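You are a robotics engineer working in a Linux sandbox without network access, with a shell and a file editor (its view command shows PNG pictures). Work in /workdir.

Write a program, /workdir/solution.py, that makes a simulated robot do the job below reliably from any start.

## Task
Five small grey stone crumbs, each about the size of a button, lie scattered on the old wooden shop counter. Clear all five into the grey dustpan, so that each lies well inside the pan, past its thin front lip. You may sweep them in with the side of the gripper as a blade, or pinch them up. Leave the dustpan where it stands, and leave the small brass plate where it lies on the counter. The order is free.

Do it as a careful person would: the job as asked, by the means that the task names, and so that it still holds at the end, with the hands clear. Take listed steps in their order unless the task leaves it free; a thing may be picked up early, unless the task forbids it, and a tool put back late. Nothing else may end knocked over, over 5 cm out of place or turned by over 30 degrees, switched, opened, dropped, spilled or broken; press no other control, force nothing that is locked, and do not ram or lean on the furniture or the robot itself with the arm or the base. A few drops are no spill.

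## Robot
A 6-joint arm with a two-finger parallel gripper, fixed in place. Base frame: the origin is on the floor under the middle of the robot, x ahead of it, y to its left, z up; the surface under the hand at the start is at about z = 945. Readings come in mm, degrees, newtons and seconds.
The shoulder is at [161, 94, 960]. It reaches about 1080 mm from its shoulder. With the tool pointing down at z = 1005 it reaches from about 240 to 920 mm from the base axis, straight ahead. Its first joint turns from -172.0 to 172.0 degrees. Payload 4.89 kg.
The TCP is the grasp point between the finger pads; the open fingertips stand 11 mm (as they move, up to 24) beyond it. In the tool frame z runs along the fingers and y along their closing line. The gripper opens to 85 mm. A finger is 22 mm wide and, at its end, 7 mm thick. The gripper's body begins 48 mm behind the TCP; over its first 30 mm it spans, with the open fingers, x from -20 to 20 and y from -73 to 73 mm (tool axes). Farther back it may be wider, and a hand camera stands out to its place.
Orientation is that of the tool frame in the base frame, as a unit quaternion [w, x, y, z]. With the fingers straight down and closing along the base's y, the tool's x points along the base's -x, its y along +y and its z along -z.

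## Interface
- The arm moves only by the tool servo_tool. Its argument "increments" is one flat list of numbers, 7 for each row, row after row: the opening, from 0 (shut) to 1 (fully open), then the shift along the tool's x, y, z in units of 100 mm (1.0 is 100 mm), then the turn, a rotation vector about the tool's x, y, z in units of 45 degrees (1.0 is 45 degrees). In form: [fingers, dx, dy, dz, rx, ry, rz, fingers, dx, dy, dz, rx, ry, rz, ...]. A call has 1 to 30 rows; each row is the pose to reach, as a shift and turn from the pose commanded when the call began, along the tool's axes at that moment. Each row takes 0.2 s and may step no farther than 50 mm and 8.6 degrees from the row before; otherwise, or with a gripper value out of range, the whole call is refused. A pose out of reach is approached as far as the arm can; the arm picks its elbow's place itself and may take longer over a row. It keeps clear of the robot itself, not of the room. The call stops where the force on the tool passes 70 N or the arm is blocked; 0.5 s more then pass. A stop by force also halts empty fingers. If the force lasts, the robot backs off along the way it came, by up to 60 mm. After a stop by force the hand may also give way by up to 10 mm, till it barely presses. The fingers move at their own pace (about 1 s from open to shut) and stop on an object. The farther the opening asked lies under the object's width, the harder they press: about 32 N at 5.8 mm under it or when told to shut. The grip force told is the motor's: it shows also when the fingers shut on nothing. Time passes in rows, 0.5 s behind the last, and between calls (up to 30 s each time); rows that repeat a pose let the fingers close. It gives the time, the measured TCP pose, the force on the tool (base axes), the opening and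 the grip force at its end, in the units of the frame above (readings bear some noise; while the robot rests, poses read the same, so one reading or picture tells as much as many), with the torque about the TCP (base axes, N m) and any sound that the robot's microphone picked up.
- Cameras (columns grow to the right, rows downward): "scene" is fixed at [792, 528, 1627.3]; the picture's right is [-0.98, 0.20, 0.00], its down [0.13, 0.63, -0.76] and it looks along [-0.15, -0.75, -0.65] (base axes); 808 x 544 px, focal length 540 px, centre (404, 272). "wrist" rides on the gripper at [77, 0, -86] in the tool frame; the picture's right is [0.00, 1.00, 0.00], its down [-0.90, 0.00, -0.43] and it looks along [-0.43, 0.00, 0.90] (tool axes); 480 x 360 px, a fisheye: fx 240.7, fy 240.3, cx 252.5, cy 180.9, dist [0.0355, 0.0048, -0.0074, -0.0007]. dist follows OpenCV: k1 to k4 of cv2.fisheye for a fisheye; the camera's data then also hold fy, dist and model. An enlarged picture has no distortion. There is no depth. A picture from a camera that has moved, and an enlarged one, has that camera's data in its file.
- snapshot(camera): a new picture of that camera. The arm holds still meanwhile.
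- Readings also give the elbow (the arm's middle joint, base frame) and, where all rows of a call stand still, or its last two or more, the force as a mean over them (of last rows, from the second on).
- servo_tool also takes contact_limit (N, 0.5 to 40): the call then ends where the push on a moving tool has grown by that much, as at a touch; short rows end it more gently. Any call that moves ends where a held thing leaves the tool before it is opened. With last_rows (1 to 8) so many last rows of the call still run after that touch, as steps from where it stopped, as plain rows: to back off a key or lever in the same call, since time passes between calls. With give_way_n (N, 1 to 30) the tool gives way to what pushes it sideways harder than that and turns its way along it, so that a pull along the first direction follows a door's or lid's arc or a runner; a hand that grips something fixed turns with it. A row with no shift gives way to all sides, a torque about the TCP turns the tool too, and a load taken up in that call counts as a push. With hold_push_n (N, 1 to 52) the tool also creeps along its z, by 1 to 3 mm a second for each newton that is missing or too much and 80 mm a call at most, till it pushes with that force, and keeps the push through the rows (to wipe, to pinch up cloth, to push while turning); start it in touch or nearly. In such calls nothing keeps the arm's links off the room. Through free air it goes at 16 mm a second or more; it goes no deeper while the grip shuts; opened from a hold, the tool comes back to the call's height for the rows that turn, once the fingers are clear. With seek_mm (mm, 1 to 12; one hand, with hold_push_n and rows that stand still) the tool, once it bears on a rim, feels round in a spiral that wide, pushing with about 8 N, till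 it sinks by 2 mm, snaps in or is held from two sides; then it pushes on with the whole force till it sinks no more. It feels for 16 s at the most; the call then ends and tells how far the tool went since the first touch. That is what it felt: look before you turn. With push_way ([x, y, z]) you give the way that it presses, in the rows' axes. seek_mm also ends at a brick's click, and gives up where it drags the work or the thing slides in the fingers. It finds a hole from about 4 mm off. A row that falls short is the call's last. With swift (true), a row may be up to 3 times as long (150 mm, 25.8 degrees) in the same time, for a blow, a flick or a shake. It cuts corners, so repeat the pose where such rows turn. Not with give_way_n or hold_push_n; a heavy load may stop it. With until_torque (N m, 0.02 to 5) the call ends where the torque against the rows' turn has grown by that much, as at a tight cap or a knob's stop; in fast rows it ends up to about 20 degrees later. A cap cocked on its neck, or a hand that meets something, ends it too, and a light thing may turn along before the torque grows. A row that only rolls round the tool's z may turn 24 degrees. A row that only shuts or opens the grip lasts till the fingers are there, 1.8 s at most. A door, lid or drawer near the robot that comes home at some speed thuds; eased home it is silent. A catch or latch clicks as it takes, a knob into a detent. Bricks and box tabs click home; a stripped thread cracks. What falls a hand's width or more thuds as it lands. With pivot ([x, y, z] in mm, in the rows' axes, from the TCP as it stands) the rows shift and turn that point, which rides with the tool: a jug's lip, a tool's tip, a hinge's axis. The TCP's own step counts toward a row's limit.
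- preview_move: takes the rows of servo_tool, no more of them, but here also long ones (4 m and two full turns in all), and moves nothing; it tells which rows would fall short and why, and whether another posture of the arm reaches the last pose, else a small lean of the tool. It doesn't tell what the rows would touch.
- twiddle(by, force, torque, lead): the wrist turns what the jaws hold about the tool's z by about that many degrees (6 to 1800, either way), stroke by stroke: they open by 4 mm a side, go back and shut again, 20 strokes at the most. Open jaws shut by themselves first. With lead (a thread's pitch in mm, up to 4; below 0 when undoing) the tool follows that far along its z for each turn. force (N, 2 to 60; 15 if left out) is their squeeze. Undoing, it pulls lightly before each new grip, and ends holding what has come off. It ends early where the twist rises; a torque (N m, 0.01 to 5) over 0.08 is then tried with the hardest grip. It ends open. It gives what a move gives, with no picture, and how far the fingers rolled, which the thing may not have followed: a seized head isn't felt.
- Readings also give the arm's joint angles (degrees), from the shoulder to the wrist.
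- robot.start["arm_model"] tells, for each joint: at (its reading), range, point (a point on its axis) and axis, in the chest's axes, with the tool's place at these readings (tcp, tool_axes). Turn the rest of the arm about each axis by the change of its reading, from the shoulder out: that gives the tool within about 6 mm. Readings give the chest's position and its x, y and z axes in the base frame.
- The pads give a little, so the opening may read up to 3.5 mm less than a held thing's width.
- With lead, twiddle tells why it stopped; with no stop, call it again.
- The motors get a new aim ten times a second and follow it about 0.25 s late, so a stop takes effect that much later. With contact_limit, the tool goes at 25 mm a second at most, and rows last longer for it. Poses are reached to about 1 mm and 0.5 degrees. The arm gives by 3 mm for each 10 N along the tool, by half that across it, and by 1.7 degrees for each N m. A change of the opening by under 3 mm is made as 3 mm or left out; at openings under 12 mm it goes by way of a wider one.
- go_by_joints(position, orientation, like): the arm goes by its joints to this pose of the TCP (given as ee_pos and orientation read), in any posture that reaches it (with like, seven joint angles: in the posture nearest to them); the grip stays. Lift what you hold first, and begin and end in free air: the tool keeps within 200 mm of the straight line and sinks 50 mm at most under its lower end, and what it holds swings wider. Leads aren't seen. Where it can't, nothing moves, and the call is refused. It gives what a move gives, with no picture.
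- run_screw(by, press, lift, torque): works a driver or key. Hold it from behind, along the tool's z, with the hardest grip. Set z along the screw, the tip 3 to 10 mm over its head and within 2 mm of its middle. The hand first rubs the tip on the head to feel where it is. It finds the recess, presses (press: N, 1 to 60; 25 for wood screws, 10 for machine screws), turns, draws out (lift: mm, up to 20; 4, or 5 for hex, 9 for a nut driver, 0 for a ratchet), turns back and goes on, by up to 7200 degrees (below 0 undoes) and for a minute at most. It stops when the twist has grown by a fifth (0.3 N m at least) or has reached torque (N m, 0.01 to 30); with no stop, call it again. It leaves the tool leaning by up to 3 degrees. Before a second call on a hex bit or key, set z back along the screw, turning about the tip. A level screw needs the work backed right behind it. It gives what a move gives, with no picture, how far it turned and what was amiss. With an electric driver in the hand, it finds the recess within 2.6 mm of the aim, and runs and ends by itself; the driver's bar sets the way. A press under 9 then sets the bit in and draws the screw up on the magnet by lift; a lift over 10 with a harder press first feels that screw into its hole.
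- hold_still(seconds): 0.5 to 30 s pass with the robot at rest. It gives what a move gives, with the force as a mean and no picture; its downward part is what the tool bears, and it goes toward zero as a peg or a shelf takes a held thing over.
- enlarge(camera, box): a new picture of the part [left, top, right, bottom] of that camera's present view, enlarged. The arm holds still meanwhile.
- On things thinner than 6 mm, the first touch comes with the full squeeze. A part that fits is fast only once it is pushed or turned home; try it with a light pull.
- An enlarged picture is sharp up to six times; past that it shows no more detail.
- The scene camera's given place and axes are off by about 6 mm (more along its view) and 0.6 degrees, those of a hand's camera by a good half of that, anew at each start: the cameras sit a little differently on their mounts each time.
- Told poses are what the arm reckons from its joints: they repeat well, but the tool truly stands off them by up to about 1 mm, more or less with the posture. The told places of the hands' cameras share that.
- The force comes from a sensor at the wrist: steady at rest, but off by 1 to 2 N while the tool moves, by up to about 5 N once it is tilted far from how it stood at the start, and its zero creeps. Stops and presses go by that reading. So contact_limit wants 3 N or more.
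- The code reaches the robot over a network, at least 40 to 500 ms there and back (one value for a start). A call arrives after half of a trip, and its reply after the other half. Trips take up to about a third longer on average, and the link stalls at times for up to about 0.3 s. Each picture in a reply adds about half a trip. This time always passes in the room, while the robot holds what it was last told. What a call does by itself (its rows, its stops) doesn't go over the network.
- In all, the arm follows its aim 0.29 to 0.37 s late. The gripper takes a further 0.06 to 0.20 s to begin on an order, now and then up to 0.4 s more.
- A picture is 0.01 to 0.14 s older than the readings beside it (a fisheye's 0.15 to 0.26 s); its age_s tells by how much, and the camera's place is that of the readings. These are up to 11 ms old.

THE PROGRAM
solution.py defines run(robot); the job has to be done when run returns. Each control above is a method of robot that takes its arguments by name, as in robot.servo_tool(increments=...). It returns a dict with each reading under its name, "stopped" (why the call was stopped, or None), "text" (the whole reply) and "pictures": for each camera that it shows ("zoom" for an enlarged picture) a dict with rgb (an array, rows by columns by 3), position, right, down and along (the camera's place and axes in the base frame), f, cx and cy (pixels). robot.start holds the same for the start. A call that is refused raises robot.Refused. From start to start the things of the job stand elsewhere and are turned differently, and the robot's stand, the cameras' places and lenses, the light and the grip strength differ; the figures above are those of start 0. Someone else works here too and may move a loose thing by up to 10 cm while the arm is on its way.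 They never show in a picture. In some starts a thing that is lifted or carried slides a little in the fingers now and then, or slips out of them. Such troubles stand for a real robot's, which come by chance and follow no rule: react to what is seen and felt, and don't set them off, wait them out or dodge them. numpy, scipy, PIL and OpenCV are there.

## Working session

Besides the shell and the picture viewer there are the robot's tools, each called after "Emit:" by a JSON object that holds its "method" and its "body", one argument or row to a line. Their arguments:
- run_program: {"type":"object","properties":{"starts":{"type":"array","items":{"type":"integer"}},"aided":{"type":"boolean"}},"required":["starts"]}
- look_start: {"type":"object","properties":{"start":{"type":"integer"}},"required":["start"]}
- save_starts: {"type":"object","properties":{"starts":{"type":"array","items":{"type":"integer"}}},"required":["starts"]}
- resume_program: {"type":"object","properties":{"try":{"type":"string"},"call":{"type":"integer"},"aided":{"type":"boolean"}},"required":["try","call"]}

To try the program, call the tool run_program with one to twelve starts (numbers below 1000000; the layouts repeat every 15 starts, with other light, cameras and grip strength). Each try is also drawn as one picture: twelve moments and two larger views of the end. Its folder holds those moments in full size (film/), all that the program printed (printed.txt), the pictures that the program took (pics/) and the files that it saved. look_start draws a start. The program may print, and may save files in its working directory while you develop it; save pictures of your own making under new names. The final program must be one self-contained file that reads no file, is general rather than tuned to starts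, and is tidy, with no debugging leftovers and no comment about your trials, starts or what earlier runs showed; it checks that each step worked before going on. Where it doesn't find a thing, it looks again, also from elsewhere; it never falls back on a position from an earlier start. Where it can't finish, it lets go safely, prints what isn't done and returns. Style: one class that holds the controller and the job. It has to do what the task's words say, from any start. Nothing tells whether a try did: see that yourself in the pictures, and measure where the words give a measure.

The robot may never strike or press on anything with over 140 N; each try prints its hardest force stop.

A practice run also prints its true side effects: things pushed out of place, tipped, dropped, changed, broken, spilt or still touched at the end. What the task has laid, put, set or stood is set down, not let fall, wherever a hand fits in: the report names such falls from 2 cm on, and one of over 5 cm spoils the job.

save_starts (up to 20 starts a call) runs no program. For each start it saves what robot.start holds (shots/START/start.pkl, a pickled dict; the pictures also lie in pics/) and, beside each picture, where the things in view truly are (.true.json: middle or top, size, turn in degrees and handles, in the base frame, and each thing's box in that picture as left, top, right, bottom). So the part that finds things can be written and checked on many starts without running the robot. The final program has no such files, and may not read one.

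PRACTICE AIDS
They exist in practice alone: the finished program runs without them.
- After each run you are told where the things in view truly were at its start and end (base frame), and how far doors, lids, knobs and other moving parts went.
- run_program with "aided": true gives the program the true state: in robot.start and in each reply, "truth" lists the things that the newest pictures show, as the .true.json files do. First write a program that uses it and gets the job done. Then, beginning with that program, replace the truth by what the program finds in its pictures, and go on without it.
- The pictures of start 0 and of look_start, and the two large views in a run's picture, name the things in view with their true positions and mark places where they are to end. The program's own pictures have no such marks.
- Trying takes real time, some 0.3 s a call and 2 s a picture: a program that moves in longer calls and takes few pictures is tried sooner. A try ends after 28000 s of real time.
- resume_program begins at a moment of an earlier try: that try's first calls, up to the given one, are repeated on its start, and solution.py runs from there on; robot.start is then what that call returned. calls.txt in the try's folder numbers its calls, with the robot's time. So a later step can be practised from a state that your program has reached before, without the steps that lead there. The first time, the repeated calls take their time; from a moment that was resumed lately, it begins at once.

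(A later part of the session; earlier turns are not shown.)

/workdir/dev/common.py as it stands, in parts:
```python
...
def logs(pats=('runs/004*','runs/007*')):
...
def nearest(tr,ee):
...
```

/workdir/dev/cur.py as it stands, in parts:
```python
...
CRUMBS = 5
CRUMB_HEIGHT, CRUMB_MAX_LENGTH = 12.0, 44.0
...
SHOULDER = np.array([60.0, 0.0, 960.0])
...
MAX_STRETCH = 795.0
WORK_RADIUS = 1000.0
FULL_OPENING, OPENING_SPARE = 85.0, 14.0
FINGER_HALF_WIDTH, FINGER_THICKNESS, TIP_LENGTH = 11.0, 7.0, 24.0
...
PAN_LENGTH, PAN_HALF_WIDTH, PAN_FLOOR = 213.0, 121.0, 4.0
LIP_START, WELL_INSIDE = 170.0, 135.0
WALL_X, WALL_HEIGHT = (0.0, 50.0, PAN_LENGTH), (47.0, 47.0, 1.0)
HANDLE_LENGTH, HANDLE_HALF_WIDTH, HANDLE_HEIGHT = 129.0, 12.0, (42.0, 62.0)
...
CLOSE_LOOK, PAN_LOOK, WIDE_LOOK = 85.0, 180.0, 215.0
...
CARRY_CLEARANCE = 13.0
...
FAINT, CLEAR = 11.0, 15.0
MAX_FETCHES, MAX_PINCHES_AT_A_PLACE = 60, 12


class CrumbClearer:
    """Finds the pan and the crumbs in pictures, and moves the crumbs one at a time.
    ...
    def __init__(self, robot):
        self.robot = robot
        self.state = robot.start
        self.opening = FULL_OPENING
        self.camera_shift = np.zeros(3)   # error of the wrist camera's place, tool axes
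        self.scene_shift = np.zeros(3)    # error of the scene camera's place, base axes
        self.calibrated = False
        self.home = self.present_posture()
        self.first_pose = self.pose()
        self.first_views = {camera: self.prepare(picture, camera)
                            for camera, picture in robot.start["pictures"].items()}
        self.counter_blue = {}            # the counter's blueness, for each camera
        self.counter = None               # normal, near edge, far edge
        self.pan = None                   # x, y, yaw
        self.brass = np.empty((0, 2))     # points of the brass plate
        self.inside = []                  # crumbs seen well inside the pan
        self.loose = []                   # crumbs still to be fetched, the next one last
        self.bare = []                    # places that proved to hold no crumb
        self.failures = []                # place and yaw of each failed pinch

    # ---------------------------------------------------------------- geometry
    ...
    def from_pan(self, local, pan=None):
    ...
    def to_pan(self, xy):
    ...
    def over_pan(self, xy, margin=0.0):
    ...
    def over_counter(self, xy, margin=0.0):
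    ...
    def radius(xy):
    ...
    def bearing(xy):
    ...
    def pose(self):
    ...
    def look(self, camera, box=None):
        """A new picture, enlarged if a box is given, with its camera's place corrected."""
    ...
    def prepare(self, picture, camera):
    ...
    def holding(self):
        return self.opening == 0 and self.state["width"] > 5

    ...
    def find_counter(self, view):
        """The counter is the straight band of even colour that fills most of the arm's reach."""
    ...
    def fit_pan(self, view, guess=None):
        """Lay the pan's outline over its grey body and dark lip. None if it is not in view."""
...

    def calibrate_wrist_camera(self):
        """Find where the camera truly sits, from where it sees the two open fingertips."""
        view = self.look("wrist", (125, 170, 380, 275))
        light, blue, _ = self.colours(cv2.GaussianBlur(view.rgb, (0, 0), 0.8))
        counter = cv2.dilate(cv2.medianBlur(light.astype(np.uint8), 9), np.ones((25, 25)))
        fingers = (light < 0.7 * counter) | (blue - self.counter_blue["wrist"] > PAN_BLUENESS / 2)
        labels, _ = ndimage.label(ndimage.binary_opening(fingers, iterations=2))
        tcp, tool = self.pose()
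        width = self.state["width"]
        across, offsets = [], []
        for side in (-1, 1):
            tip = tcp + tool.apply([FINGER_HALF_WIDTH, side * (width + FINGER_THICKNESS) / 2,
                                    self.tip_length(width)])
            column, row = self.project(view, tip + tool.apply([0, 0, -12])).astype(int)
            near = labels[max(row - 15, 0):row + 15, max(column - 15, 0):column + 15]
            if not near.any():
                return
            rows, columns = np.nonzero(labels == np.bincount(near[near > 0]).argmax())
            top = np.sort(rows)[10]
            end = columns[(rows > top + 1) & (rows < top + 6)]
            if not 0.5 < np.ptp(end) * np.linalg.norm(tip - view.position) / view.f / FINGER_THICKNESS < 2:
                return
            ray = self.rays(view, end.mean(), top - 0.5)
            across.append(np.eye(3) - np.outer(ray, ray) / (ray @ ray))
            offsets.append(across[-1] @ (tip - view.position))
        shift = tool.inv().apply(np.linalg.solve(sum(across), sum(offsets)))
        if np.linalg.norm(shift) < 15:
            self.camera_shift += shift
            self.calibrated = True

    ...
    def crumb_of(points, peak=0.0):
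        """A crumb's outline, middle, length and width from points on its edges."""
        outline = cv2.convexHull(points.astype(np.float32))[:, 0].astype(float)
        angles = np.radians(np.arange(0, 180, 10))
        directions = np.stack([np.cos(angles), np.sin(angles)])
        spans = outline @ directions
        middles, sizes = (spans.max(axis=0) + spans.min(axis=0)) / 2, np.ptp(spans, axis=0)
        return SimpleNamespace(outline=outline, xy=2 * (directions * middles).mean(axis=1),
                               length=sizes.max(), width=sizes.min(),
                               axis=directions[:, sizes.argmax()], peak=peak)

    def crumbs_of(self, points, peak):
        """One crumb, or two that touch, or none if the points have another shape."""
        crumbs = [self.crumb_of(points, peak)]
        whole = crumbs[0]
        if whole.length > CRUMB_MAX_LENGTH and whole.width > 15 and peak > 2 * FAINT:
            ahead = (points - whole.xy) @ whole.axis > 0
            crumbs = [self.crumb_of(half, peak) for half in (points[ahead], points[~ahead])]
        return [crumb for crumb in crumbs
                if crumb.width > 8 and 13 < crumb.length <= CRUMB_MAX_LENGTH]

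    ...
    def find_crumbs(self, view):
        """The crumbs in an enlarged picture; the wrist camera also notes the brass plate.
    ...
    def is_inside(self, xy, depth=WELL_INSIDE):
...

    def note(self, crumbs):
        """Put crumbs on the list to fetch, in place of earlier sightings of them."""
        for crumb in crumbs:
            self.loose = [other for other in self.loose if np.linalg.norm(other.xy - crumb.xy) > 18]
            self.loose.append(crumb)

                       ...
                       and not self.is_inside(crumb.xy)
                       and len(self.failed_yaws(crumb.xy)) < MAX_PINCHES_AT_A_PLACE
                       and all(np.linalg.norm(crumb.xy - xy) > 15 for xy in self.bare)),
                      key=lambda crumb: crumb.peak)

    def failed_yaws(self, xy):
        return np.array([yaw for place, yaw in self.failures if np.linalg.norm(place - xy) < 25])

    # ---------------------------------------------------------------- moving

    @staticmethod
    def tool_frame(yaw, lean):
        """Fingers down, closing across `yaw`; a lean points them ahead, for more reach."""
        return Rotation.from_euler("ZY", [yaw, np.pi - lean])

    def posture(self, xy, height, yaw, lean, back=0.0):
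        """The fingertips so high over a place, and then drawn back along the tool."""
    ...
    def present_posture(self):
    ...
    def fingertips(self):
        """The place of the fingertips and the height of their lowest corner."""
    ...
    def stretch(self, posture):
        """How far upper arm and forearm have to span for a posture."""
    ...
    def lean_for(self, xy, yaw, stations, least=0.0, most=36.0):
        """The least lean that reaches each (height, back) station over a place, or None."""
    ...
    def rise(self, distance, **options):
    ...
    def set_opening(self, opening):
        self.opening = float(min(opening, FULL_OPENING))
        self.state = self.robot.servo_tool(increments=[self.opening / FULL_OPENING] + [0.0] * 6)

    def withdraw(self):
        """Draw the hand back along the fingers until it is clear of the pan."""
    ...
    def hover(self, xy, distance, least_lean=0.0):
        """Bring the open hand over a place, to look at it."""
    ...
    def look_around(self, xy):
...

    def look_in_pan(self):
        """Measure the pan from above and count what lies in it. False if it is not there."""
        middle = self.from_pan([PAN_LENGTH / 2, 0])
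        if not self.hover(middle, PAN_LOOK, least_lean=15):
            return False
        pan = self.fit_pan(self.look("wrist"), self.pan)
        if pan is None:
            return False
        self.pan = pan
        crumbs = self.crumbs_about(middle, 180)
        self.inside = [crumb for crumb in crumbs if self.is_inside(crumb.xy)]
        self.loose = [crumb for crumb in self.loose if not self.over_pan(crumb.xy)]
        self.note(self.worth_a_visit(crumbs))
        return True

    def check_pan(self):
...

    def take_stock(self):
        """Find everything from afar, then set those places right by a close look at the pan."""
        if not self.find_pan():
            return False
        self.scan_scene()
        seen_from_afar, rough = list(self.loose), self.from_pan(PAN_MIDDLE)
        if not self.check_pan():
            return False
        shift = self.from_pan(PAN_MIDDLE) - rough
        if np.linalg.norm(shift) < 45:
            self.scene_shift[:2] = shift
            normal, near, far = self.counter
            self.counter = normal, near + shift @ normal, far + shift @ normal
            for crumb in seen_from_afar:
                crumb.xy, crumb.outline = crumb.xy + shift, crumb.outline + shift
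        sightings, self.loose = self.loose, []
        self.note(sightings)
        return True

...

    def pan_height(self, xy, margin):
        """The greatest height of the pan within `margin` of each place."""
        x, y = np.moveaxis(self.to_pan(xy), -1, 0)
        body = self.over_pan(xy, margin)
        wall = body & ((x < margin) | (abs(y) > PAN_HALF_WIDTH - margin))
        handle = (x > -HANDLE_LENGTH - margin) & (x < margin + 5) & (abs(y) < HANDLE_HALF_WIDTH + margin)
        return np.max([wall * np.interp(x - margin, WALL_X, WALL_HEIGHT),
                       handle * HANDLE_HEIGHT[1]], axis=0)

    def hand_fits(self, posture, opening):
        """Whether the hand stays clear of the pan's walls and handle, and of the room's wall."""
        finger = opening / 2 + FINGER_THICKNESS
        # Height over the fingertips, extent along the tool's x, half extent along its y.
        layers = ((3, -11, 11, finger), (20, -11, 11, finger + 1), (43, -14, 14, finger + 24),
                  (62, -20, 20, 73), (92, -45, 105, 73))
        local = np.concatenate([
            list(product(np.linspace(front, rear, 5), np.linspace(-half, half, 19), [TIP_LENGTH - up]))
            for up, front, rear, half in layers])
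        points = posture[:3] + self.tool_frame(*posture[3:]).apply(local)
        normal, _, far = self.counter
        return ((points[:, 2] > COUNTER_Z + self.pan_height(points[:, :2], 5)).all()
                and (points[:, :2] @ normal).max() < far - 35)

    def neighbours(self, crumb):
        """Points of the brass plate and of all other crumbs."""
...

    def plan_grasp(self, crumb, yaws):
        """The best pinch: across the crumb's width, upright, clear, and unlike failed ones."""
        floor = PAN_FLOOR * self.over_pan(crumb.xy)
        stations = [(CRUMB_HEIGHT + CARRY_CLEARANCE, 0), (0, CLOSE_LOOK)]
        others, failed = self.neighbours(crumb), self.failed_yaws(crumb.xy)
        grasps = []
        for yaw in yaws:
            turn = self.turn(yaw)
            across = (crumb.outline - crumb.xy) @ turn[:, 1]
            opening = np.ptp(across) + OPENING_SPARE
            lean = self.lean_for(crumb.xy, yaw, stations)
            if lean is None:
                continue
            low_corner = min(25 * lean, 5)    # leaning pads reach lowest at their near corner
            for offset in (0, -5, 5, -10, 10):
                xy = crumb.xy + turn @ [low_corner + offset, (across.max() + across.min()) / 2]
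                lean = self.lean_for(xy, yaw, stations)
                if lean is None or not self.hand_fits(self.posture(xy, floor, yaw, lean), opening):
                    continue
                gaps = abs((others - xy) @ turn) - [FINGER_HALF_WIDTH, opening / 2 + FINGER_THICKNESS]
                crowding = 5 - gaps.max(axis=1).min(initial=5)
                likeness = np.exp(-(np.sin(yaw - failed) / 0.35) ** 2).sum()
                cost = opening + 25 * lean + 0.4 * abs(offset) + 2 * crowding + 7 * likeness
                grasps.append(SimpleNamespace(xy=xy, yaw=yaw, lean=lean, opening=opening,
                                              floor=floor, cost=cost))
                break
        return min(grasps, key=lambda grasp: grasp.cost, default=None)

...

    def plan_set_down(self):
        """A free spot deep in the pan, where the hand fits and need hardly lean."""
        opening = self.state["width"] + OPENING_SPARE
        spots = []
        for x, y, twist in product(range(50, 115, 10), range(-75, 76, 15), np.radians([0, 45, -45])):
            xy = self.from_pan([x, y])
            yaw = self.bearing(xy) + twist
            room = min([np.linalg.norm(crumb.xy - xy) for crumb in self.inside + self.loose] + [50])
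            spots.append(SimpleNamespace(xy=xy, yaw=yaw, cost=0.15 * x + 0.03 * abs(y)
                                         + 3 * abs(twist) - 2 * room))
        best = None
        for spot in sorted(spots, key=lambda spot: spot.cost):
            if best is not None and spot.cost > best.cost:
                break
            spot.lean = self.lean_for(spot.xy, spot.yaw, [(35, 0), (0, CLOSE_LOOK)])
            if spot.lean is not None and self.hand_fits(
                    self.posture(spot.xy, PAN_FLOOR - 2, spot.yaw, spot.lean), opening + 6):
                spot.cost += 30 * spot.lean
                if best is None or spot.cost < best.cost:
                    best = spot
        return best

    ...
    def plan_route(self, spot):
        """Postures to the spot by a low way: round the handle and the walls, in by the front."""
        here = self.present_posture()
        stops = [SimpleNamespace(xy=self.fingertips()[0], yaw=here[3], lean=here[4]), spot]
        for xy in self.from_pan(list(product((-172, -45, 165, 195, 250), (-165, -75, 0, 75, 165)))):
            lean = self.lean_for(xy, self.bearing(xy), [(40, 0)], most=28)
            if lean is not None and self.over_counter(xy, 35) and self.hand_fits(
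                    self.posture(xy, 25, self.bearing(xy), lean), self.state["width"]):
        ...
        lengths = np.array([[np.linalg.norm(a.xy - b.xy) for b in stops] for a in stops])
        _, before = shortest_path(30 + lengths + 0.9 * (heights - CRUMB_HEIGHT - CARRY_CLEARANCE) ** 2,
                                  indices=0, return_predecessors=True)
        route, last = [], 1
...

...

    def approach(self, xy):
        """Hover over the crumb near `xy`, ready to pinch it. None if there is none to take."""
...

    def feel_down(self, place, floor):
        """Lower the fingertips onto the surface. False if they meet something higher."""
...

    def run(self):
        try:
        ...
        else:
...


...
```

```bash
cd /workdir && cat > dev/t4.py <<'EOF'
import sys; sys.path.insert(0,'dev')
from common import *
from types import SimpleNamespace
import cur as S
for s in range(15):
    st=pickle.load(open(f'shots/{s}/start.pkl','rb'))
    th=json.load(open(f'shots/{s}/pics/000_scene.true.json'))['things']
    t=[t for t in th if t['name']=='dustpan'][0]; y=np.radians(t['yaw'])
    j=S.CrumbClearer(SimpleNamespace(start=st)); j.find_counter(j.prepare(st['pictures']['scene'],'scene'))
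    j.pan=np.array([*(np.array(t['centre'][:2]) - 42 * np.array([np.cos(y), np.sin(y)])), y])
    n,a,b=j.counter
    L=[t['centre'][:2] for t in th if 'lump' in t['name']]
    o=[t for t in th if 'lump' not in t['name'] and t['name']!='dustpan']
    print(s,'face %4d'%((np.degrees(y-j.bearing(j.from_pan([200,0])))+180)%360-180),'r',[int(j.radius(j.from_pan(p))) for p in([80,0],[250,-75],[250,75])],'d',[int(j.from_pan(p)@n-a) for p in([250,-75],[250,75])],'/',int(b-a),[tuple(j.to_pan(p).astype(int).tolist()) for p in L],[(t['name'][:5],t['size'],j.to_pan(t['centre'][:2]).astype(int).tolist()) for t in o][:1])
# axis estimators
E=[]
for n,L in logs():
    s=int(n.split('start')[1]); st=pickle.load(open(f'shots/{s}/start.pkl','rb'))
    j=S.CrumbClearer(SimpleNamespace(start=st)); v=j.prepare(st['pictures']['scene'],'scene')
    j.find_counter(v); j.pan=j.fit_pan(v); sp=False
    for tag,pic,tr,ee,q,w in L:
        if tag!='tile': j.state=dict(st,ee_pos=ee,orientation=q,width=w)
        if tag=='pan' and not sp: sp=True; j.fit_pan(j.prepare(pic,'wrist'),j.pan)
        if tag=='z1':
            t=nearest(tr,ee)
            m=[c for c in j.find_crumbs(j.prepare(pic,'wrist')) if np.linalg.norm(c.xy-t['centre'][:2])<12]
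            if not m or t['tilt']>20: continue
            c=m[0]; A=np.radians(np.arange(0,180,5)); sz=np.ptp(c.outline@np.stack([np.cos(A),np.sin(A)]),axis=0)
            e=[A[sz.argmax()],A[sz.argmin()]+np.pi/2,np.angle((sz*np.exp(2j*A)).sum())/2]
            E.append([t['size'][0],*((np.degrees(e)-t['yaw']+90)%180-90)])
E=np.array(E); np.set_printoptions(precision=0,suppress=True)
for k in np.unique(E[:,0]): print(k,(E[:,0]==k).sum(),np.median(E[E[:,0]==k,1:],0),E[E[:,0]==k,1:].std(0))
EOF
cat dev/A.py dev/B.py > dev/cur.py; python3 dev/t4.py
```

```text
0 face  -22 r [707, 839, 892] d [537, 563] / 755 [(53, 214), (-11, 209), (-192, 301), (-232, 425), (-52, 251)] [('brass', [40.0, 12.0, 2.0], [-179, 18])]
1 face   32 r [804, 986, 910] d [685, 592] / 750 [(94, 623), (43, 437), (-186, 219), (22, 624), (296, 203)] [('brass', [40.0, 12.0, 2.0], [-127, 262])]
2 face  131 r [815, 758, 641] d [425, 332] / 720 [(325, -75), (580, 63), (409, 236), (463, -44), (289, -186)] []
3 face   -4 r [640, 807, 819] d [506, 516] / 650 [(-96, 217), (68, 276), (-187, 353), (-31, 364), (56, 373)] [('brass', [40.0, 12.0, 2.0], [-194, 14])]
4 face -148 r [768, 583, 667] d [290, 364] / 755 [(120, -420), (-7, -463), (332, -218), (50, -727), (-25, -291)] [('brass', [40.0, 12.0, 2.0], [316, -270])]
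5 face  124 r [786, 751, 622] d [370, 225] / 750 [(439, 108), (814, -62), (600, 53), (466, -50), (441, -216)] [('brass', [40.0, 12.0, 2.0], [389, 153])]
6 face  -51 r [652, 696, 809] d [347, 491] / 745 [(-545, -30), (-454, -137), (-523, -160), (-465, 117), (-281, -51)] []
7 face   73 r [790, 902, 761] d [628, 478] / 740 [(208, 413), (276, 372), (19, 453), (641, 231), (375, 4)] [('brass', [40.0, 12.0, 2.0], [93, 296])]
8 face -131 r [710, 536, 654] d [224, 322] / 760 [(109, -364), (26, -470), (62, -374), (-87, -324), (-186, -211)] [('brass', [40.0, 12.0, 2.0], [276, -307])]
9 face   75 r [809, 917, 775] d [609, 459] / 760 [(161, 252), (388, 231), (210, 455), (280, 278), (285, 107)] [('brass', [40.0, 12.0, 2.0], [70, 383])]
10 face  -32 r [745, 849, 926] d [493, 601] / 765 [(-317, -143), (-309, -37), (-353, 24), (-480, 81), (-323, 352)] []
11 face   51 r [776, 935, 822] d [527, 379] / 745 [(271, 301), (362, 265), (270, 132), (480, 403), (430, 278)] [('brass', [40.0, 12.0, 2.0], [-6, 282])]
12 face -107 r [822, 691, 836] d [379, 523] / 740 [(-77, -474), (-84, -324), (-46, -513), (-288, -509), (-61, -266)] [('brass', [40.0, 12.0, 2.0], [67, -401])]
13 face   90 r [770, 836, 687] d [603, 453] / 740 [(455, 236), (420, 450), (8, 414), (545, 425), (378, 83)] [('brass', [40.0, 12.0, 2.0], [125, 378])]
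14 face -147 r [623, 437, 523] d [193, 249] / 735 [(109, -466), (260, -354), (177, -493), (-73, -616), (-51, -243)] [('brass', [40.0, 12.0, 2.0], [259, -207])]
24.0 14 [6. 2. 4.] [ 9. 16.  8.]
27.0 15 [-2. -7. -9.] [21. 17. 15.]
29.0 18 [  2. -11.  -5.] [8. 8. 7.]
30.0 16 [11. 22. 28.] [35. 35. 31.]
32.0 14 [ 3. 12. 12.] [ 5. 10.  5.]
```

```bash
cd /workdir && cp dev/A.py dev/A_v1.py && cp dev/B.py dev/B_v1.py && python3 - <<'EOF'
import re
A=open('dev/A.py').read(); B=open('dev/B.py').read()
def rep(s,a,b):
    assert s.count(a)==1,(s.count(a),a); return s.replace(a,b)
def cut(s,a,b,new):
    i=s.index(a); j=s.index(b,i) if b else len(s); return s[:i]+new+s[j:]
A=rep(A,'WORK_RADIUS = 1000.0\n','UPRIGHT_RADIUS, WORK_RADIUS = 835.0, 1000.0\n')
A=rep(A,'WALL_X, WALL_HEIGHT =','FLOOR_X, FLOOR_HEIGHT = (LIP_START - 4, LIP_START, PAN_LENGTH), (PAN_FLOOR, 7.5, 0.5)\nWALL_X, WALL_HEIGHT =')
A=rep(A,'MAX_FETCHES, MAX_PINCHES_AT_A_PLACE = 60, 12\n','''
# Sloping faces squeeze a stone out of a hard grip, so most pinches are light ones.
# They are tried in turn: degrees from the crumb's long axis, and whether the hold is firm.
PINCHES = ((0, False), (-42, False), (55, False), (0, True), (35, False),
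           (-58, False), (48, True), (-20, False), (-42, True), (80, False))
GRIP_FELT, GRIP_LIGHT, GRIP_FIRM = 1.3, 2.4, 12.0    # N
FORK_OPENING, PUSH_LENGTH = 10.0, 60.0
MAX_FETCHES, MAX_ATTEMPTS = 40, 20
''')
A=rep(A,'        self.opening = FULL_OPENING\n','        self.opening = FULL_OPENING\n        self.gripping = False\n')
A=rep(A,"        self.failures = []                # place and yaw of each failed pinch\n","        self.pinches = 0                  # pinches tried since the last crumb came in\n        self.arrivals = 0                 # carries that ended at the pan\n")
A=rep(A,'return self.opening == 0 and self.state["width"] > 5','return self.gripping and self.state["gripper_force"] > GRIP_FELT and self.state["width"] > 6')
A=cut(A,'\n    def calibrate_wrist_camera',None,'')

B=rep(B,'''        return SimpleNamespace(outline=outline, xy=2 * (directions * middles).mean(axis=1),
                               length=sizes.max(), width=sizes.min(),
                               axis=directions[:, sizes.argmax()], peak=peak)''','''        return SimpleNamespace(outline=outline, xy=2 * (directions * middles).mean(axis=1),
                               length=sizes.max(), width=sizes.min(), peak=peak,
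                               axis=np.angle(sizes @ np.exp(2j * angles)) / 2)''')
B=rep(B,"A crumb's outline, middle, length and width from","A crumb's outline, middle, length, width and long axis from")
B=rep(B,'(points - whole.xy) @ whole.axis > 0','(points - whole.xy) @ self.turn(whole.axis)[:, 0] > 0')
B=cut(B,'    def note(self','    # ---------------------------------------------------------------- moving','''    def forget(self, xy, reach):
        self.loose = [crumb for crumb in self.loose if np.linalg.norm(crumb.xy - xy) > reach]

    def note(self, crumbs):
        """Put crumbs on the list to fetch, in place of earlier sightings of them."""
        for crumb in crumbs:
            self.forget(crumb.xy, 15)
            self.loose.append(crumb)

    def worth_a_visit(self, crumbs):
        """Those crumbs of a distant look that are to be fetched, the surest last."""
        return sorted((crumb for crumb in crumbs
                       if crumb.peak > CLEAR and self.radius(crumb.xy) < WORK_RADIUS
                       and not self.is_inside(crumb.xy)
                       and all(np.linalg.norm(crumb.xy - xy) > 15 for xy in self.bare)),
                      key=lambda crumb: crumb.peak)

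''')
B=rep(B,'self.opening = float(min(opening, FULL_OPENING))','self.opening = float(np.clip(opening, 0, FULL_OPENING))')
B=rep(B,'''    def look_in_pan(self):''','''    def close_look(self, xy):
        """The crumb nearest to `xy`, seen from just above, or None. Other crumbs are noted."""
        crumbs = [crumb for crumb in self.crumbs_about(xy, 95)
                  if not self.is_inside(crumb.xy, WELL_INSIDE - 15)]
        nearest = min((crumb for crumb in crumbs
                       if np.linalg.norm(crumb.xy - xy) < (80 if crumb.peak > CLEAR else 30)),
                      key=lambda crumb: np.linalg.norm(crumb.xy - xy), default=None)
        if nearest is not None:
            self.forget(nearest.xy, 30)
        self.note(self.worth_a_visit(crumb for crumb in crumbs if crumb is not nearest))
        return nearest

    def calibrate_wrist_camera(self, xy):
        """Find where the camera truly sits: seen from three sides, a crumb must keep its place."""
        equations, sightings = [], []
        for yaw in self.bearing(xy) + np.radians([0, -75, 75]):
            crumb = self.close_look(xy) if self.move(self.posture(xy, 0, yaw, 0, CLOSE_LOOK)) else None
            if crumb is None:
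                return
            equations += list(np.hstack([np.eye(2), -self.pose()[1].as_matrix()[:2, :2]]))
            sightings += list(crumb.xy)
        solution, misfit, *_ = np.linalg.lstsq(equations, sightings, rcond=None)
        if misfit.sum() < 10 and np.linalg.norm(solution[2:]) < 15:
            self.camera_shift[:2] += solution[2:]
            self.calibrated = True

    def look_in_pan(self):''')
B=rep(B,'''    def take_stock(self):''','''    def pan_seems_moved(self):
        pan = self.fit_pan(self.look("scene"), self.pan)
        return pan is not None and np.linalg.norm(pan[:2] - self.pan[:2]) > 25

    def take_stock(self):''')
B=rep(B,'''    def pan_height(self, xy, margin):
        """The greatest height of the pan within `margin` of each place."""''','''    def floor_height(self, xy):
        """The height of the pan's floor or lip at each place; zero on the counter."""
        return self.over_pan(xy, 4) * np.interp(self.to_pan(xy)[..., 0], FLOOR_X, FLOOR_HEIGHT)

    def wall_height(self, xy, margin):
        """The greatest height of the pan's walls and handle within `margin` of each place."""''')
B=B.replace('self.pan_height(','self.wall_height(')
B=cut(B,'    def plan_grasp(','    def plan_set_down(','''    def plan_grasp(self, crumb, yaws, wish):
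        """The pinch that comes nearest to the wished yaw while it is upright, low and clear."""
        stations = [(CRUMB_HEIGHT + CARRY_CLEARANCE, 0), (0, CLOSE_LOOK)]
        others = self.neighbours(crumb)
        square = np.array(list(product(np.linspace(-1, 1, 5), np.linspace(-1, 1, 9))))
        grasps = []
        for yaw in yaws:
            lean = self.lean_for(crumb.xy, yaw, stations)
            if lean is None:
                continue
            turn = self.turn(yaw)
            across = (crumb.outline - crumb.xy) @ turn[:, 1]
            opening = np.ptp(across) + OPENING_SPARE
            footprint = np.array([FINGER_HALF_WIDTH, opening / 2 + FINGER_THICKNESS])
            low_corner = min(25 * lean, 5)    # leaning pads reach lowest at their near corner
            for offset in (0, -5, 5, -10, 10):
                xy = crumb.xy + turn @ [low_corner + offset, (across.max() + across.min()) / 2]
                swept = xy + square * footprint @ turn.T
                floor = max(self.floor_height(swept).max(), min(self.wall_height(swept, 3).max(), 8))
                lean = self.lean_for(xy, yaw, stations)
                if lean is None or not self.hand_fits(self.posture(xy, floor, yaw, lean), opening):
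                    continue
                crowding = 4 - (abs((others - xy) @ turn) - footprint).max(axis=1).min(initial=4)
                cost = (35 * abs(np.sin(yaw - wish)) + 25 * lean + abs(offset)
                        + 3 * floor + 8 * crowding)
                grasps.append(SimpleNamespace(xy=xy, yaw=yaw, lean=lean, opening=opening,
                                              floor=floor, cost=cost))
                if not crowding and not floor:
                    break
        return min(grasps, key=lambda grasp: grasp.cost, default=None)

    def awkwardness(self, xy):
        """Zero where the upright hand can pinch from all sides; more with distance and walls."""
        blocked = sum(not self.hand_fits(self.posture(xy, 0, yaw, 0), 40)
                      for yaw in self.bearing(xy) + np.radians(np.arange(-75, 90, 30)))
        return blocked + max(self.radius(xy) - UPRIGHT_RADIUS, 0) / 10

    def plan_push(self, crumb):
        """A clear push over the bare counter to a less awkward place, or None."""
        others, pushes = self.neighbours(crumb), []
        for twist, sense in product(np.radians(np.arange(-90, 90, 15)), (-1, 1)):
            yaw = self.bearing(crumb.xy) + twist
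            way = sense * self.turn(yaw)[:, 0]
            run_up = 7 + FINGER_HALF_WIDTH - ((crumb.outline - crumb.xy) @ way).min()
            first, goal = crumb.xy - run_up * way, crumb.xy + PUSH_LENGTH * way
            last, track = goal - (run_up - 7) * way, np.linspace(first, goal, 9)
            lean = self.lean_for(max(first, last, key=self.radius), yaw, [(0, 0), (0, CLOSE_LOOK)], most=45)
            if (lean is not None and self.over_counter(track, 45).all()
                    and not self.over_pan(track, 17).any()
                    and np.linalg.norm(others[:, None] - track, axis=-1).min(initial=99) > 22
                    and all(self.hand_fits(self.posture(xy, 0, yaw, lean), FORK_OPENING) for xy in track)):
                pushes.append(SimpleNamespace(xy=first, yaw=yaw, lean=lean, floor=0.0, last=last, goal=goal,
                                              cost=self.awkwardness(goal) + self.radius(goal) / 1000 + lean))
        push = min(pushes, key=lambda push: push.cost, default=None)
        helps = push is not None and self.awkwardness(push.goal) < self.awkwardness(crumb.xy)
        return push if helps else None

''')
B=rep(B,'''        _, before = shortest_path(30 + lengths + 0.9 * (heights - CRUMB_HEIGHT - CARRY_CLEARANCE) ** 2,
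                                  indices=0, return_predecessors=True)''','''        climbs = heights - CRUMB_HEIGHT - CARRY_CLEARANCE - PAN_FLOOR
        costs = 30 + lengths + 2 * np.maximum(climbs, 0) ** 2 + [300 * stop.lean for stop in stops]
        _, before = shortest_path(costs, indices=0, return_predecessors=True)''')
B=cut(B,'    def approach(self','    def run(self):','''    def feel_down(self, place):
        """Lower the fingertips onto the surface. False if they meet something higher."""
        if not self.move(self.posture(place.xy, place.floor + CRUMB_HEIGHT + 3, place.yaw, place.lean)):
            return False
        self.move(self.posture(place.xy, place.floor - 5, place.yaw, place.lean), contact_limit=3)
        return self.fingertips()[1] < place.floor + 4.5

    def push(self, crumb):
        """Push an awkwardly placed crumb, with the fingers as a fork. Its new place, or None."""
        if self.over_pan(crumb.xy) or not self.awkwardness(crumb.xy):
            return None
        self.look_around(crumb.xy)
        self.forget(crumb.xy, 15)
        push = self.plan_push(crumb)
        if push is None:
            return None
        self.opening = FORK_OPENING
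        if self.move(self.posture(push.xy, 0, push.yaw, push.lean, CLOSE_LOOK)) and self.feel_down(push):
            height = self.fingertips()[1] + 2
            self.rise(2.0)
            self.move(self.posture(push.last, height, push.yaw, push.lean), contact_limit=10)
        travelled = self.fingertips()[0] - push.xy
        self.withdraw()
        return crumb.xy + travelled

    def aim(self, crumb, turn):
        """Turn the hand over the crumb for a pinch and check the aim by a new look."""
        wish = crumb.axis + turn
        grasp = self.plan_grasp(crumb, self.bearing(crumb.xy) + np.radians(np.arange(-90, 90, 5)), wish)
        if grasp is None:
            return None
        self.opening = grasp.opening
        if not self.move(self.posture(grasp.xy, 0, grasp.yaw, grasp.lean, CLOSE_LOOK)):
            return None
        again = self.close_look(crumb.xy)
        if again is None or np.linalg.norm(again.xy - crumb.xy) > 12:
            return None
        grasp = self.plan_grasp(again, [grasp.yaw], wish) or grasp
        self.opening = grasp.opening
        return grasp

    def squeeze(self, grasp, firm):
        """Close step by step till the crumb is seated, then ease off. False if nothing is felt."""
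        if grasp.floor:    # fingers that press on the pan would drag it as they shut
            self.rise(max(1.5, grasp.floor - self.fingertips()[1]))
        self.gripping, felt = True, False
        self.set_opening(grasp.opening - OPENING_SPARE - 3)
        while self.state["gripper_force"] < GRIP_FIRM and self.opening > 6:
            felt |= self.state["gripper_force"] > GRIP_LIGHT
            self.set_opening(min(self.opening, self.state["width"]) - 3.2)
        if not self.holding():
            return felt
        width, under = self.state["width"], 0.6
        for _ in range(0 if firm else 6):
            self.set_opening(width + 3.5)    # the jaws make no small changes
            self.set_opening(width - under)
            force = self.state["gripper_force"]
            if GRIP_LIGHT < force < GRIP_FIRM:
                break
            under += 0.3 if force <= GRIP_LIGHT else -0.4
        return True

    def let_go(self):
        """Set down what the hand holds right where it is, open the fingers and draw back."""
        if self.holding():
            self.rise(-self.fingertips()[1] - 3, contact_limit=3)
            self.rise(1.5)
        if self.gripping:
            self.gripping = False
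            self.set_opening(self.state["width"] + OPENING_SPARE)
        self.withdraw()

    def pick_up(self, xy):
        """Try pinch after pinch on the crumb near `xy`. False if it is not there or none holds."""
        blanks = 0
        for attempt in range(MAX_ATTEMPTS):
            crumb = self.close_look(xy) if self.hover(xy, CLOSE_LOOK) else None
            if crumb is None or blanks == 3:
                break
            xy = crumb.xy
            if attempt == 0 and self.pan_seems_moved():
                self.check_pan()
                continue
            if attempt % 2 == 0 and (attempt > 0 or self.radius(xy) > UPRIGHT_RADIUS):
                pushed_to = self.push(crumb)
                if pushed_to is not None:
                    xy = pushed_to
                    continue
            if attempt < 2 and not self.calibrated and not self.awkwardness(xy):
                self.calibrate_wrist_camera(xy)
            turn, firm = PINCHES[self.pinches % len(PINCHES)]
            self.pinches += 1
            grasp = self.aim(crumb, np.radians(turn))
            if grasp is not None and self.feel_down(grasp):
                blanks = 0 if self.squeeze(grasp, firm) else blanks + 1
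                if self.holding() and self.rise(CRUMB_HEIGHT + 4, step=8):
                    return True
            self.let_go()
        self.bare.append(xy)
        self.look_around(xy)
        return False

    def carry(self):
        """Carry the held crumb low over the counter to a free spot in the pan."""
        spot = self.plan_set_down()
        for posture in [] if spot is None else self.plan_route(spot):
            far_enough = np.linalg.norm(posture[:3] - self.pose()[0]) > 2.5
            if far_enough and not self.move(posture, step=30):
                break

    def deliver(self):
        """Take the held crumb to the pan, and see where it has ended up."""
        self.carry()
        place = self.fingertips()[0]
        self.let_go()
        self.bare = [xy for xy in self.bare if np.linalg.norm(xy - place) > 150]
        if self.over_pan(place, 60):
            self.arrivals += 1
            self.check_pan()
        if not self.is_inside(place):
            self.look_around(place)

    def clear_crumbs(self):
        searches, fetches = self.searches(), 0
        while min(len(self.inside), self.arrivals) < CRUMBS and fetches < MAX_FETCHES:
            if self.loose:
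                before = len(self.inside)
                fetches += 1
                if self.pick_up(self.loose.pop().xy):
                    self.deliver()
                if len(self.inside) > before:
                    searches, self.pinches = self.searches(), 0
            elif not next(searches, False):
                break

''')
open('dev/A.py','w').write(A); open('dev/B.py','w').write(B)
EOF
cat > dev/W.py <<'EOF'


# ---- dev wrapper
INJECT = False
class Dev(CrumbClearer):
    def __init__(self, robot):
        self.f = open('log.txt', 'w'); self.truth = robot.start.get('truth'); self.npic = 0
        self.all_truth = {}; self.tr = []; self.injected = set(); self.data = []
        self.upd(self.truth)
        class R:
            Refused = robot.Refused; start = robot.start
            def servo_tool(_, **k): return robot.servo_tool(**k)
            def snapshot(_, **k):
                r = robot.snapshot(**k); self.upd(r.get('truth')); self.npic += 1; return r
            def enlarge(_, **k):
                r = robot.enlarge(**k); self.upd(r.get('truth')); self.npic += 1; self.lastpic = r['pictures']['zoom']; return r
        super().__init__(R())
        self.rng = np.random.default_rng(int(abs(self.home[0] * 100 + self.home[1] * 7)))
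    def upd(self, tr):
        self.now = tr or []
        for t in tr or []: self.all_truth[(t['name'], tuple(t['size']))] = t
    def p(self, *a):
        print('%5.1f' % self.state['clock'], *a, file=self.f, flush=True)
    def near(self, xy):
        L = [t for t in self.all_truth.values() if 'lump' in t['name']]
        return min(L, key=lambda t: np.linalg.norm(xy - t['centre'][:2])) if L else None
    def err(self, xy):
        t = self.near(xy)
        return '' if t is None else 'e%s' % np.round(xy - t['centre'][:2]).astype(int)
    def cs(self, cr):
        return ' '.join('(%d,%d p%d %dx%d %s)' % (*c.xy, c.peak, c.length, c.width, self.err(c.xy)) for c in cr)
    def move(self, posture, **k):
        held = self.holding(); ok = super().move(posture, **k); s = self.state
        if not ok or k.get('contact_limit') or held:
            self.p('   move', np.round(posture[:3]), np.degrees(posture[3:]).round(), 'ok' if ok else 'NO', 'tip h %.1f' % self.fingertips()[1], 'w', s['width'], 'g', s['gripper_force'], 'F', s['force'], (s['stopped'] or '')[:40], 'str %.0f' % self.stretch(posture))
        return ok
    def set_opening(self, o):
        super().set_opening(o); s = self.state
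        self.tr.append('%.1f>%.1f/%.1f' % (o, s['width'], s['gripper_force']))
    def scan_scene(self):
        n = self.npic; super().scan_scene(); self.p('SCAN', self.npic - n, self.cs(self.loose))
    def crumbs_about(self, xy, half):
        r = super().crumbs_about(xy, half); self.p('  see', half, xy.round(), 'pic', self.npic, self.cs(r))
        if self.truth and self.over_pan(xy, 60):
            import pickle
            st = {k: v for k, v in self.state.items() if k not in ('pictures', 'truth', 'text')}
            pickle.dump(dict(pic=self.lastpic, state=st, truth=self.now, xy=xy, half=half, me={k: getattr(self, k) for k in ('pan', 'counter', 'counter_blue', 'camera_shift', 'opening', 'gripping')}), open('look%03d.pkl' % self.npic, 'wb'))
        return r
    def look_in_pan(self):
        r = super().look_in_pan()
        e = ''
        for t in self.all_truth.values():
            if t['name'] == 'dustpan': e = np.round([*(self.from_pan([42, 0]) - t['centre'][:2]), (np.degrees(self.pan[2]) - t['yaw'] + 180) % 360 - 180], 1)
        self.p('PAN', r, self.pan.round(2), e, 'lean %.0f' % np.degrees(self.present_posture()[4]), 'inside', [self.to_pan(c.xy).round().astype(int).tolist() for c in self.inside]); return r
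    def calibrate_wrist_camera(self, xy):
        super().calibrate_wrist_camera(xy); self.p('CAL', self.calibrated, self.camera_shift.round(1), 'scene', self.scene_shift.round())
    def pick_up(self, xy):
        self.p('FETCH', xy.round(), 'r %.0f' % self.radius(xy), 'pan', self.to_pan(xy).round()); r = super().pick_up(xy); self.p('PICKED' if r else 'NOPICK'); return r
    def aim(self, crumb, turn):
        g = super().aim(crumb, turn); t = self.near(crumb.xy)
        if g is None: self.p(' NOAIM')
        else: self.p(' pinch', g.xy.round(), 'k', int(t['size'][0]) if t else int(crumb.length), 'turn %.0f real %.0f twist %.0f lean %.0f floor %.0f open %.0f cost %.0f' % (np.degrees(turn), ((np.degrees(g.yaw) - (t['yaw'] if t else np.degrees(crumb.axis))) + 90) % 180 - 90, np.degrees(g.yaw - self.bearing(g.xy)), np.degrees(g.lean), g.floor, g.opening, g.cost), 'tilt', t['tilt'] if t else '')
        return g
    def squeeze(self, g, firm):
        self.tr = []; r = super().squeeze(g, firm); self.p('  squeeze', 'M' if firm else 'L', r, *self.tr, 'h %.1f' % self.fingertips()[1]); return r
    def push(self, crumb):
        r = super().push(crumb)
        if r is not None: self.p(' PUSH', crumb.xy.round(), r.round(), 'r %.0f>%.0f' % (self.radius(crumb.xy), self.radius(r)))
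        return r
    def pan_seems_moved(self):
        p = self.fit_pan(self.look('scene'), self.pan)
        self.p('  follow', None if p is None else (p - self.pan).round(2))
        return p is not None and np.linalg.norm(p[:2] - self.pan[:2]) > 25
    def plan_route(self, spot):
        r = super().plan_route(spot)
        self.p('  route', [(*self.to_pan(p[:2]).round().astype(int).tolist(), int(p[2] - 969)) for p in r[1::2]], 'lean %.0f' % np.degrees(spot.lean)); return r
    def carry(self):
        if INJECT and len(self.injected) < 2 * (len(self.inside) + 1) and len(self.inside) < 4:
            self.injected.add(len(self.injected))
            for _ in range(200):
                side = self.rng.choice([-1, 1]); kind = self.rng.integers(4)
                loc = [(self.rng.uniform(140, 232), self.rng.uniform(-100, 100)), (self.rng.uniform(195, 228), self.rng.uniform(-100, 100)), (self.rng.uniform(150, 225), side * self.rng.uniform(100, 140)), (self.rng.uniform(140, 200), side * self.rng.uniform(105, 140))][kind]
                xy = self.from_pan(loc); lean = self.lean_for(xy, self.bearing(xy), [(45, 0)], most=9)
                if lean is not None: break
            spot = SimpleNamespace(xy=xy, yaw=self.bearing(xy), lean=lean)
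            if lean is not None and all(self.move(p, step=30) for p in self.plan_route(spot)):
                self.move(self.posture(xy, max(self.wall_height(xy, 25), 8) + 4, spot.yaw, lean))
                self.gripping = False; self.set_opening(self.state['width'] + 8); self.p('INJECT', np.round(loc)); return
            if lean is not None: self.p(' LOST'); return
        super().carry()
        if not self.holding(): self.p(' LOST', self.to_pan(self.fingertips()[0]).round())
    def run(self):
        super().run(); self.p('END inside', len(self.inside), 'pics', self.npic)

def run(robot):
    Dev(robot).run()
EOF
cat > dev/summ.py <<'EOF'
import sys,re,glob
for d in sorted(sum([glob.glob(a) for a in sys.argv[1:]],[])):
    print('==',d); out=[]; pan=''
    for l in open(d+'/log.txt'):
        t=l[6:].strip(); w=t.split()
        if t.startswith('pinch'):
            m=re.search(r'k (\d+) turn (-?\d+) real (-?\d+) twist (-?\d+) lean (\d+) floor (\d+)',t).groups()
            out.append('%s@%s'%(m[0],m[2])+('l'+m[4] if m[4]!='0' else '')+('f'+m[5] if m[5]!='0' else ''))
        elif t.startswith('squeeze'): out[-1]+=w[1]+('' if w[2]=='True' else '0')
        elif t.startswith('FETCH'): out.append('[')
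        elif t.startswith('PICKED'): out.append('OK]')
        elif t.startswith('NOPICK'): out.append('no]')
        elif t.startswith('NOAIM'): out.append('noaim')
        elif t.startswith('PUSH'): out.append('push'+w[-1])
        elif t.startswith(('LOST','INJECT')): out.append(re.sub(r'[ .]+',' ',t))
        elif t.startswith('PAN'): pan=t; out.append('P%d'%(t.split('inside')[1].count('[')-1) if w[1]=='True' else 'P!')
        elif t.startswith('CAL'): out.append(re.sub(r' +',' ',t.split('scene')[0]))
        elif t.startswith('END'): out.append('\n'+l.strip()+' '+pan.split('inside')[-1])
        elif t.startswith('SCAN'): out.append('S%d'%t.count('('))
        elif t.startswith('see 150'): out.append('W')
    print(' '.join(out))
EOF
cat dev/A.py dev/B.py > dev/cur.py; cat dev/A.py dev/B.py dev/W.py > solution.py; python3 - <<'EOF'
import sys; sys.path.insert(0,'dev')
from common import *
from types import SimpleNamespace
import cur as S, time
st=pickle.load(open('shots/1/start.pkl','rb'))
j=S.CrumbClearer(SimpleNamespace(start=st)); v=j.prepare(st['pictures']['scene'],'scene'); j.find_counter(v); j.pan=j.fit_pan(v)
for r in (820,835,845,855,870,900,950,1000):
    xy=S.SHOULDER[:2]+r*np.array([.8,-.6]); print(r,[None if l is None else round(np.degrees(l)) for l in [j.lean_for(xy,j.bearing(xy)+np.radians(t),[(25,0),(0,85)]) for t in (-80,-45,0,45,80)]])
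for loc in [(94,623),(250,0),(150,140),(60,140),(-30,40),(200,118),(160,0),(190,50),(222,60)]:
    xy=j.from_pan(loc); a=np.linspace(0,6.28,20); c=j.crumb_of(xy+np.c_[14*np.cos(a),10*np.sin(a)],30)
    t0=time.time(); g=j.plan_grasp(c,j.bearing(xy)+np.radians(np.arange(-90,90,5)),0); t1=time.time(); p=j.plan_push(c); t2=time.time()
    print(loc,int(j.radius(xy)),'awk %.1f'%j.awkwardness(xy),None if g is None else (round(np.degrees(g.yaw)),round(np.degrees(g.lean)),round(g.floor),round(g.cost)),None if p is None else (j.to_pan(p.goal).round(),round(np.degrees(p.lean)),round(j.awkwardness(p.goal),1)),'%.1f %.1f'%(t1-t0,t2-t1))
EOF
```

```text
820 [0, 0, 0, 0, 0]
835 [4, 2, 2, 2, 6]
845 [14, 4, 3, 4, 16]
855 [22, 6, 4, 6, 30]
870 [None, 9, 6, 9, None]
900 [None, 15, 10, 15, None]
950 [None, 29, 20, 29, None]
1000 [None, None, 32, None, None]
(94, 623) 676 awk 0.0 (1, 0, 0, 0) None 0.0 0.1
(250, 0) 944 awk 14.0 (-2, 24, 0, 12) (array([235.,  58.]), 30, np.float64(6.9)) 0.1 0.0
(150, 140) 791 awk 6.0 (-102, 0, 0, 34) None 0.1 0.0
(60, 140) 710 awk 6.0 (-110, 0, 0, 38) None 0.1 0.0
(-30, 40) 691 awk 6.0 None None 0.1 0.0
(200, 118) 845 awk 7.1 (-2, 3, 8, 26) None 0.2 0.0
(160, 0) 868 awk 3.3 (0, 9, 7, 26) None 0.2 0.0
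(190, 50) 868 awk 3.3 (-1, 7, 6, 22) None 0.2 0.0
(222, 60) 891 awk 5.6 (0, 12, 0, 7) None 0.2 0.0
```

```bash
cd /workdir && sed -i 's/UPRIGHT_RADIUS, WORK_RADIUS = 835.0/UPRIGHT_RADIUS, WORK_RADIUS = 830.0/' dev/A.py && sed -i 's/np.radians(np.arange(-90, 90, 15)), (-1, 1)/np.radians(np.arange(-90, 90, 6)), (-1, 1)/; s/not self.over_pan(track, 17)/not self.over_pan(track, 15)/' dev/B.py && cat dev/A.py dev/B.py dev/W.py > solution.py && python3 -c "import solution"
```

```text
(no output)
```

Emit:
{"method": "run_program", "body": {
  "starts": [0,2,5,13],
  "aided": true
}}

```text
start 0: the program ran to its end; ended at 327 s after 227 calls; force stops 0; side effects: none; picture: runs/016_start0/film.png
truly, at the start (base frame, mm): screed lump middle [838.0, -199.0, 949.0], turned 92.0 degrees; dustpan middle [656.0, -313.0, 977.0], turned -55.0 degrees; screed lump middle [797.0, -149.0, 950.0], turned 87.0 degrees; screed lump middle [768.0, 52.0, 950.0], turned -173.0 degrees; screed lump middle [847.0, 156.0, 950.0], turned -40.0 degrees; screed lump middle [808.0, -91.0, 950.0], turned -120.0 degrees; brass hanger plate middle [544.0, -121.0, 946.0], turned 135.0 degrees
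truly, at the end (base frame, mm): screed lump middle [660.0, -322.0, 953.0], turned 156.0 degrees; dustpan middle [656.0, -313.0, 977.0], turned -55.0 degrees; screed lump middle [610.0, -356.0, 953.0], turned 10.0 degrees; screed lump middle [666.0, -375.0, 954.0], turned 141.0 degrees; screed lump middle [713.0, -341.0, 953.0], turned -27.0 degrees; screed lump middle [708.0, -285.0, 954.0], turned 148.0 degrees; brass hanger plate middle [544.0, -121.0, 946.0], turned 135.0 degrees
All five crumbs lie inside the dustpan.

start 2: the program ran to its end; ended at 402 s after 253 calls; force stops 0; side effects: none; picture: runs/016_start2/film.png
truly, at the start (base frame, mm): screed lump middle [721.0, -281.0, 949.0], turned 13.0 degrees; dustpan middle [681.0, -572.0, 977.0], turned 97.0 degrees; screed lump middle [552.0, -45.0, 950.0], turned 83.0 degrees; screed lump middle [401.0, -236.0, 950.0], turned -80.0 degrees; screed lump middle [674.0, -148.0, 950.0], turned 141.0 degrees; screed lump middle [836.0, -304.0, 950.0], turned 93.0 degrees
truly, at the end (base frame, mm): screed lump middle [724.0, -562.0, 953.0], turned -39.0 degrees; dustpan middle [681.0, -572.0, 977.0], turned 97.0 degrees; screed lump middle [664.0, -567.0, 953.0], turned -2.0 degrees; screed lump middle [687.0, -519.0, 954.0], turned -47.0 degrees; screed lump middle [604.0, -568.0, 953.0], turned 179.0 degrees; screed lump middle [626.0, -514.0, 954.0], turned 129.0 degrees; brass hanger plate middle [349.0, -315.0, 946.0], turned 135.0 degrees
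All five crumbs lie inside the dustpan.

start 5: the program ran to its end; ended at 460 s after 301 calls; force stops 0; side effects: none; picture: runs/016_start5/film.png
truly, at the start (base frame, mm): screed lump middle [403.0, -374.0, 949.0], turned -21.0 degrees; dustpan middle [305.0, -774.0, 977.0], turned 61.0 degrees; screed lump middle [734.0, -129.0, 950.0], turned -101.0 degrees; screed lump middle [529.0, -260.0, 950.0], turned -127.0 degrees; screed lump middle [555.0, -427.0, 950.0], turned -8.0 degrees; screed lump middle [688.0, -530.0, 950.0], turned -149.0 degrees; brass hanger plate middle [339.0, -396.0, 946.0], turned 135.0 degrees
truly, at the end (base frame, mm): screed lump middle [369.0, -790.0, 953.0], turned -15.0 degrees; dustpan middle [305.0, -774.0, 977.0], turned 62.0 degrees; screed lump middle [262.0, -732.0, 953.0], turned 147.0 degrees; screed lump middle [310.0, -703.0, 954.0], turned -109.0 degrees; screed lump middle [311.0, -766.0, 953.0], turned -71.0 degrees; screed lump middle [360.0, -740.0, 954.0], turned -78.0 degrees; brass hanger plate middle [339.0, -396.0, 946.0], turned 135.0 degrees
All five crumbs lie inside the dustpan.

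start 13: the program ran to its end; ended at 293 s after 223 calls; force stops 0; side effects: none; picture: runs/016_start13/film.png
truly, at the start (base frame, mm): screed lump middle [599.0, -219.0, 949.0], turned -23.0 degrees; dustpan middle [450.0, -672.0, 977.0], turned 42.0 degrees; screed lump middle [430.0, -84.0, 950.0], turned -7.0 degrees; screed lump middle [148.0, -386.0, 950.0], turned -149.0 degrees; screed lump middle [539.0, -19.0, 950.0], turned 16.0 degrees; screed lump middle [644.0, -385.0, 950.0], turned 90.0 degrees; brass hanger plate middle [259.0, -335.0, 946.0], turned 135.0 degrees
truly, at the end (base frame, mm): screed lump middle [514.0, -719.0, 953.0], turned -55.0 degrees; dustpan middle [450.0, -672.0, 977.0], turned 42.0 degrees; screed lump middle [434.0, -631.0, 953.0], turned -16.0 degrees; screed lump middle [443.0, -581.0, 954.0], turned -96.0 degrees; screed lump middle [474.0, -673.0, 953.0], turned -55.0 degrees; screed lump middle [490.0, -618.0, 954.0], turned 76.0 degrees; brass hanger plate middle [259.0, -335.0, 946.0], turned 135.0 degrees
All five crumbs lie inside the dustpan.
```

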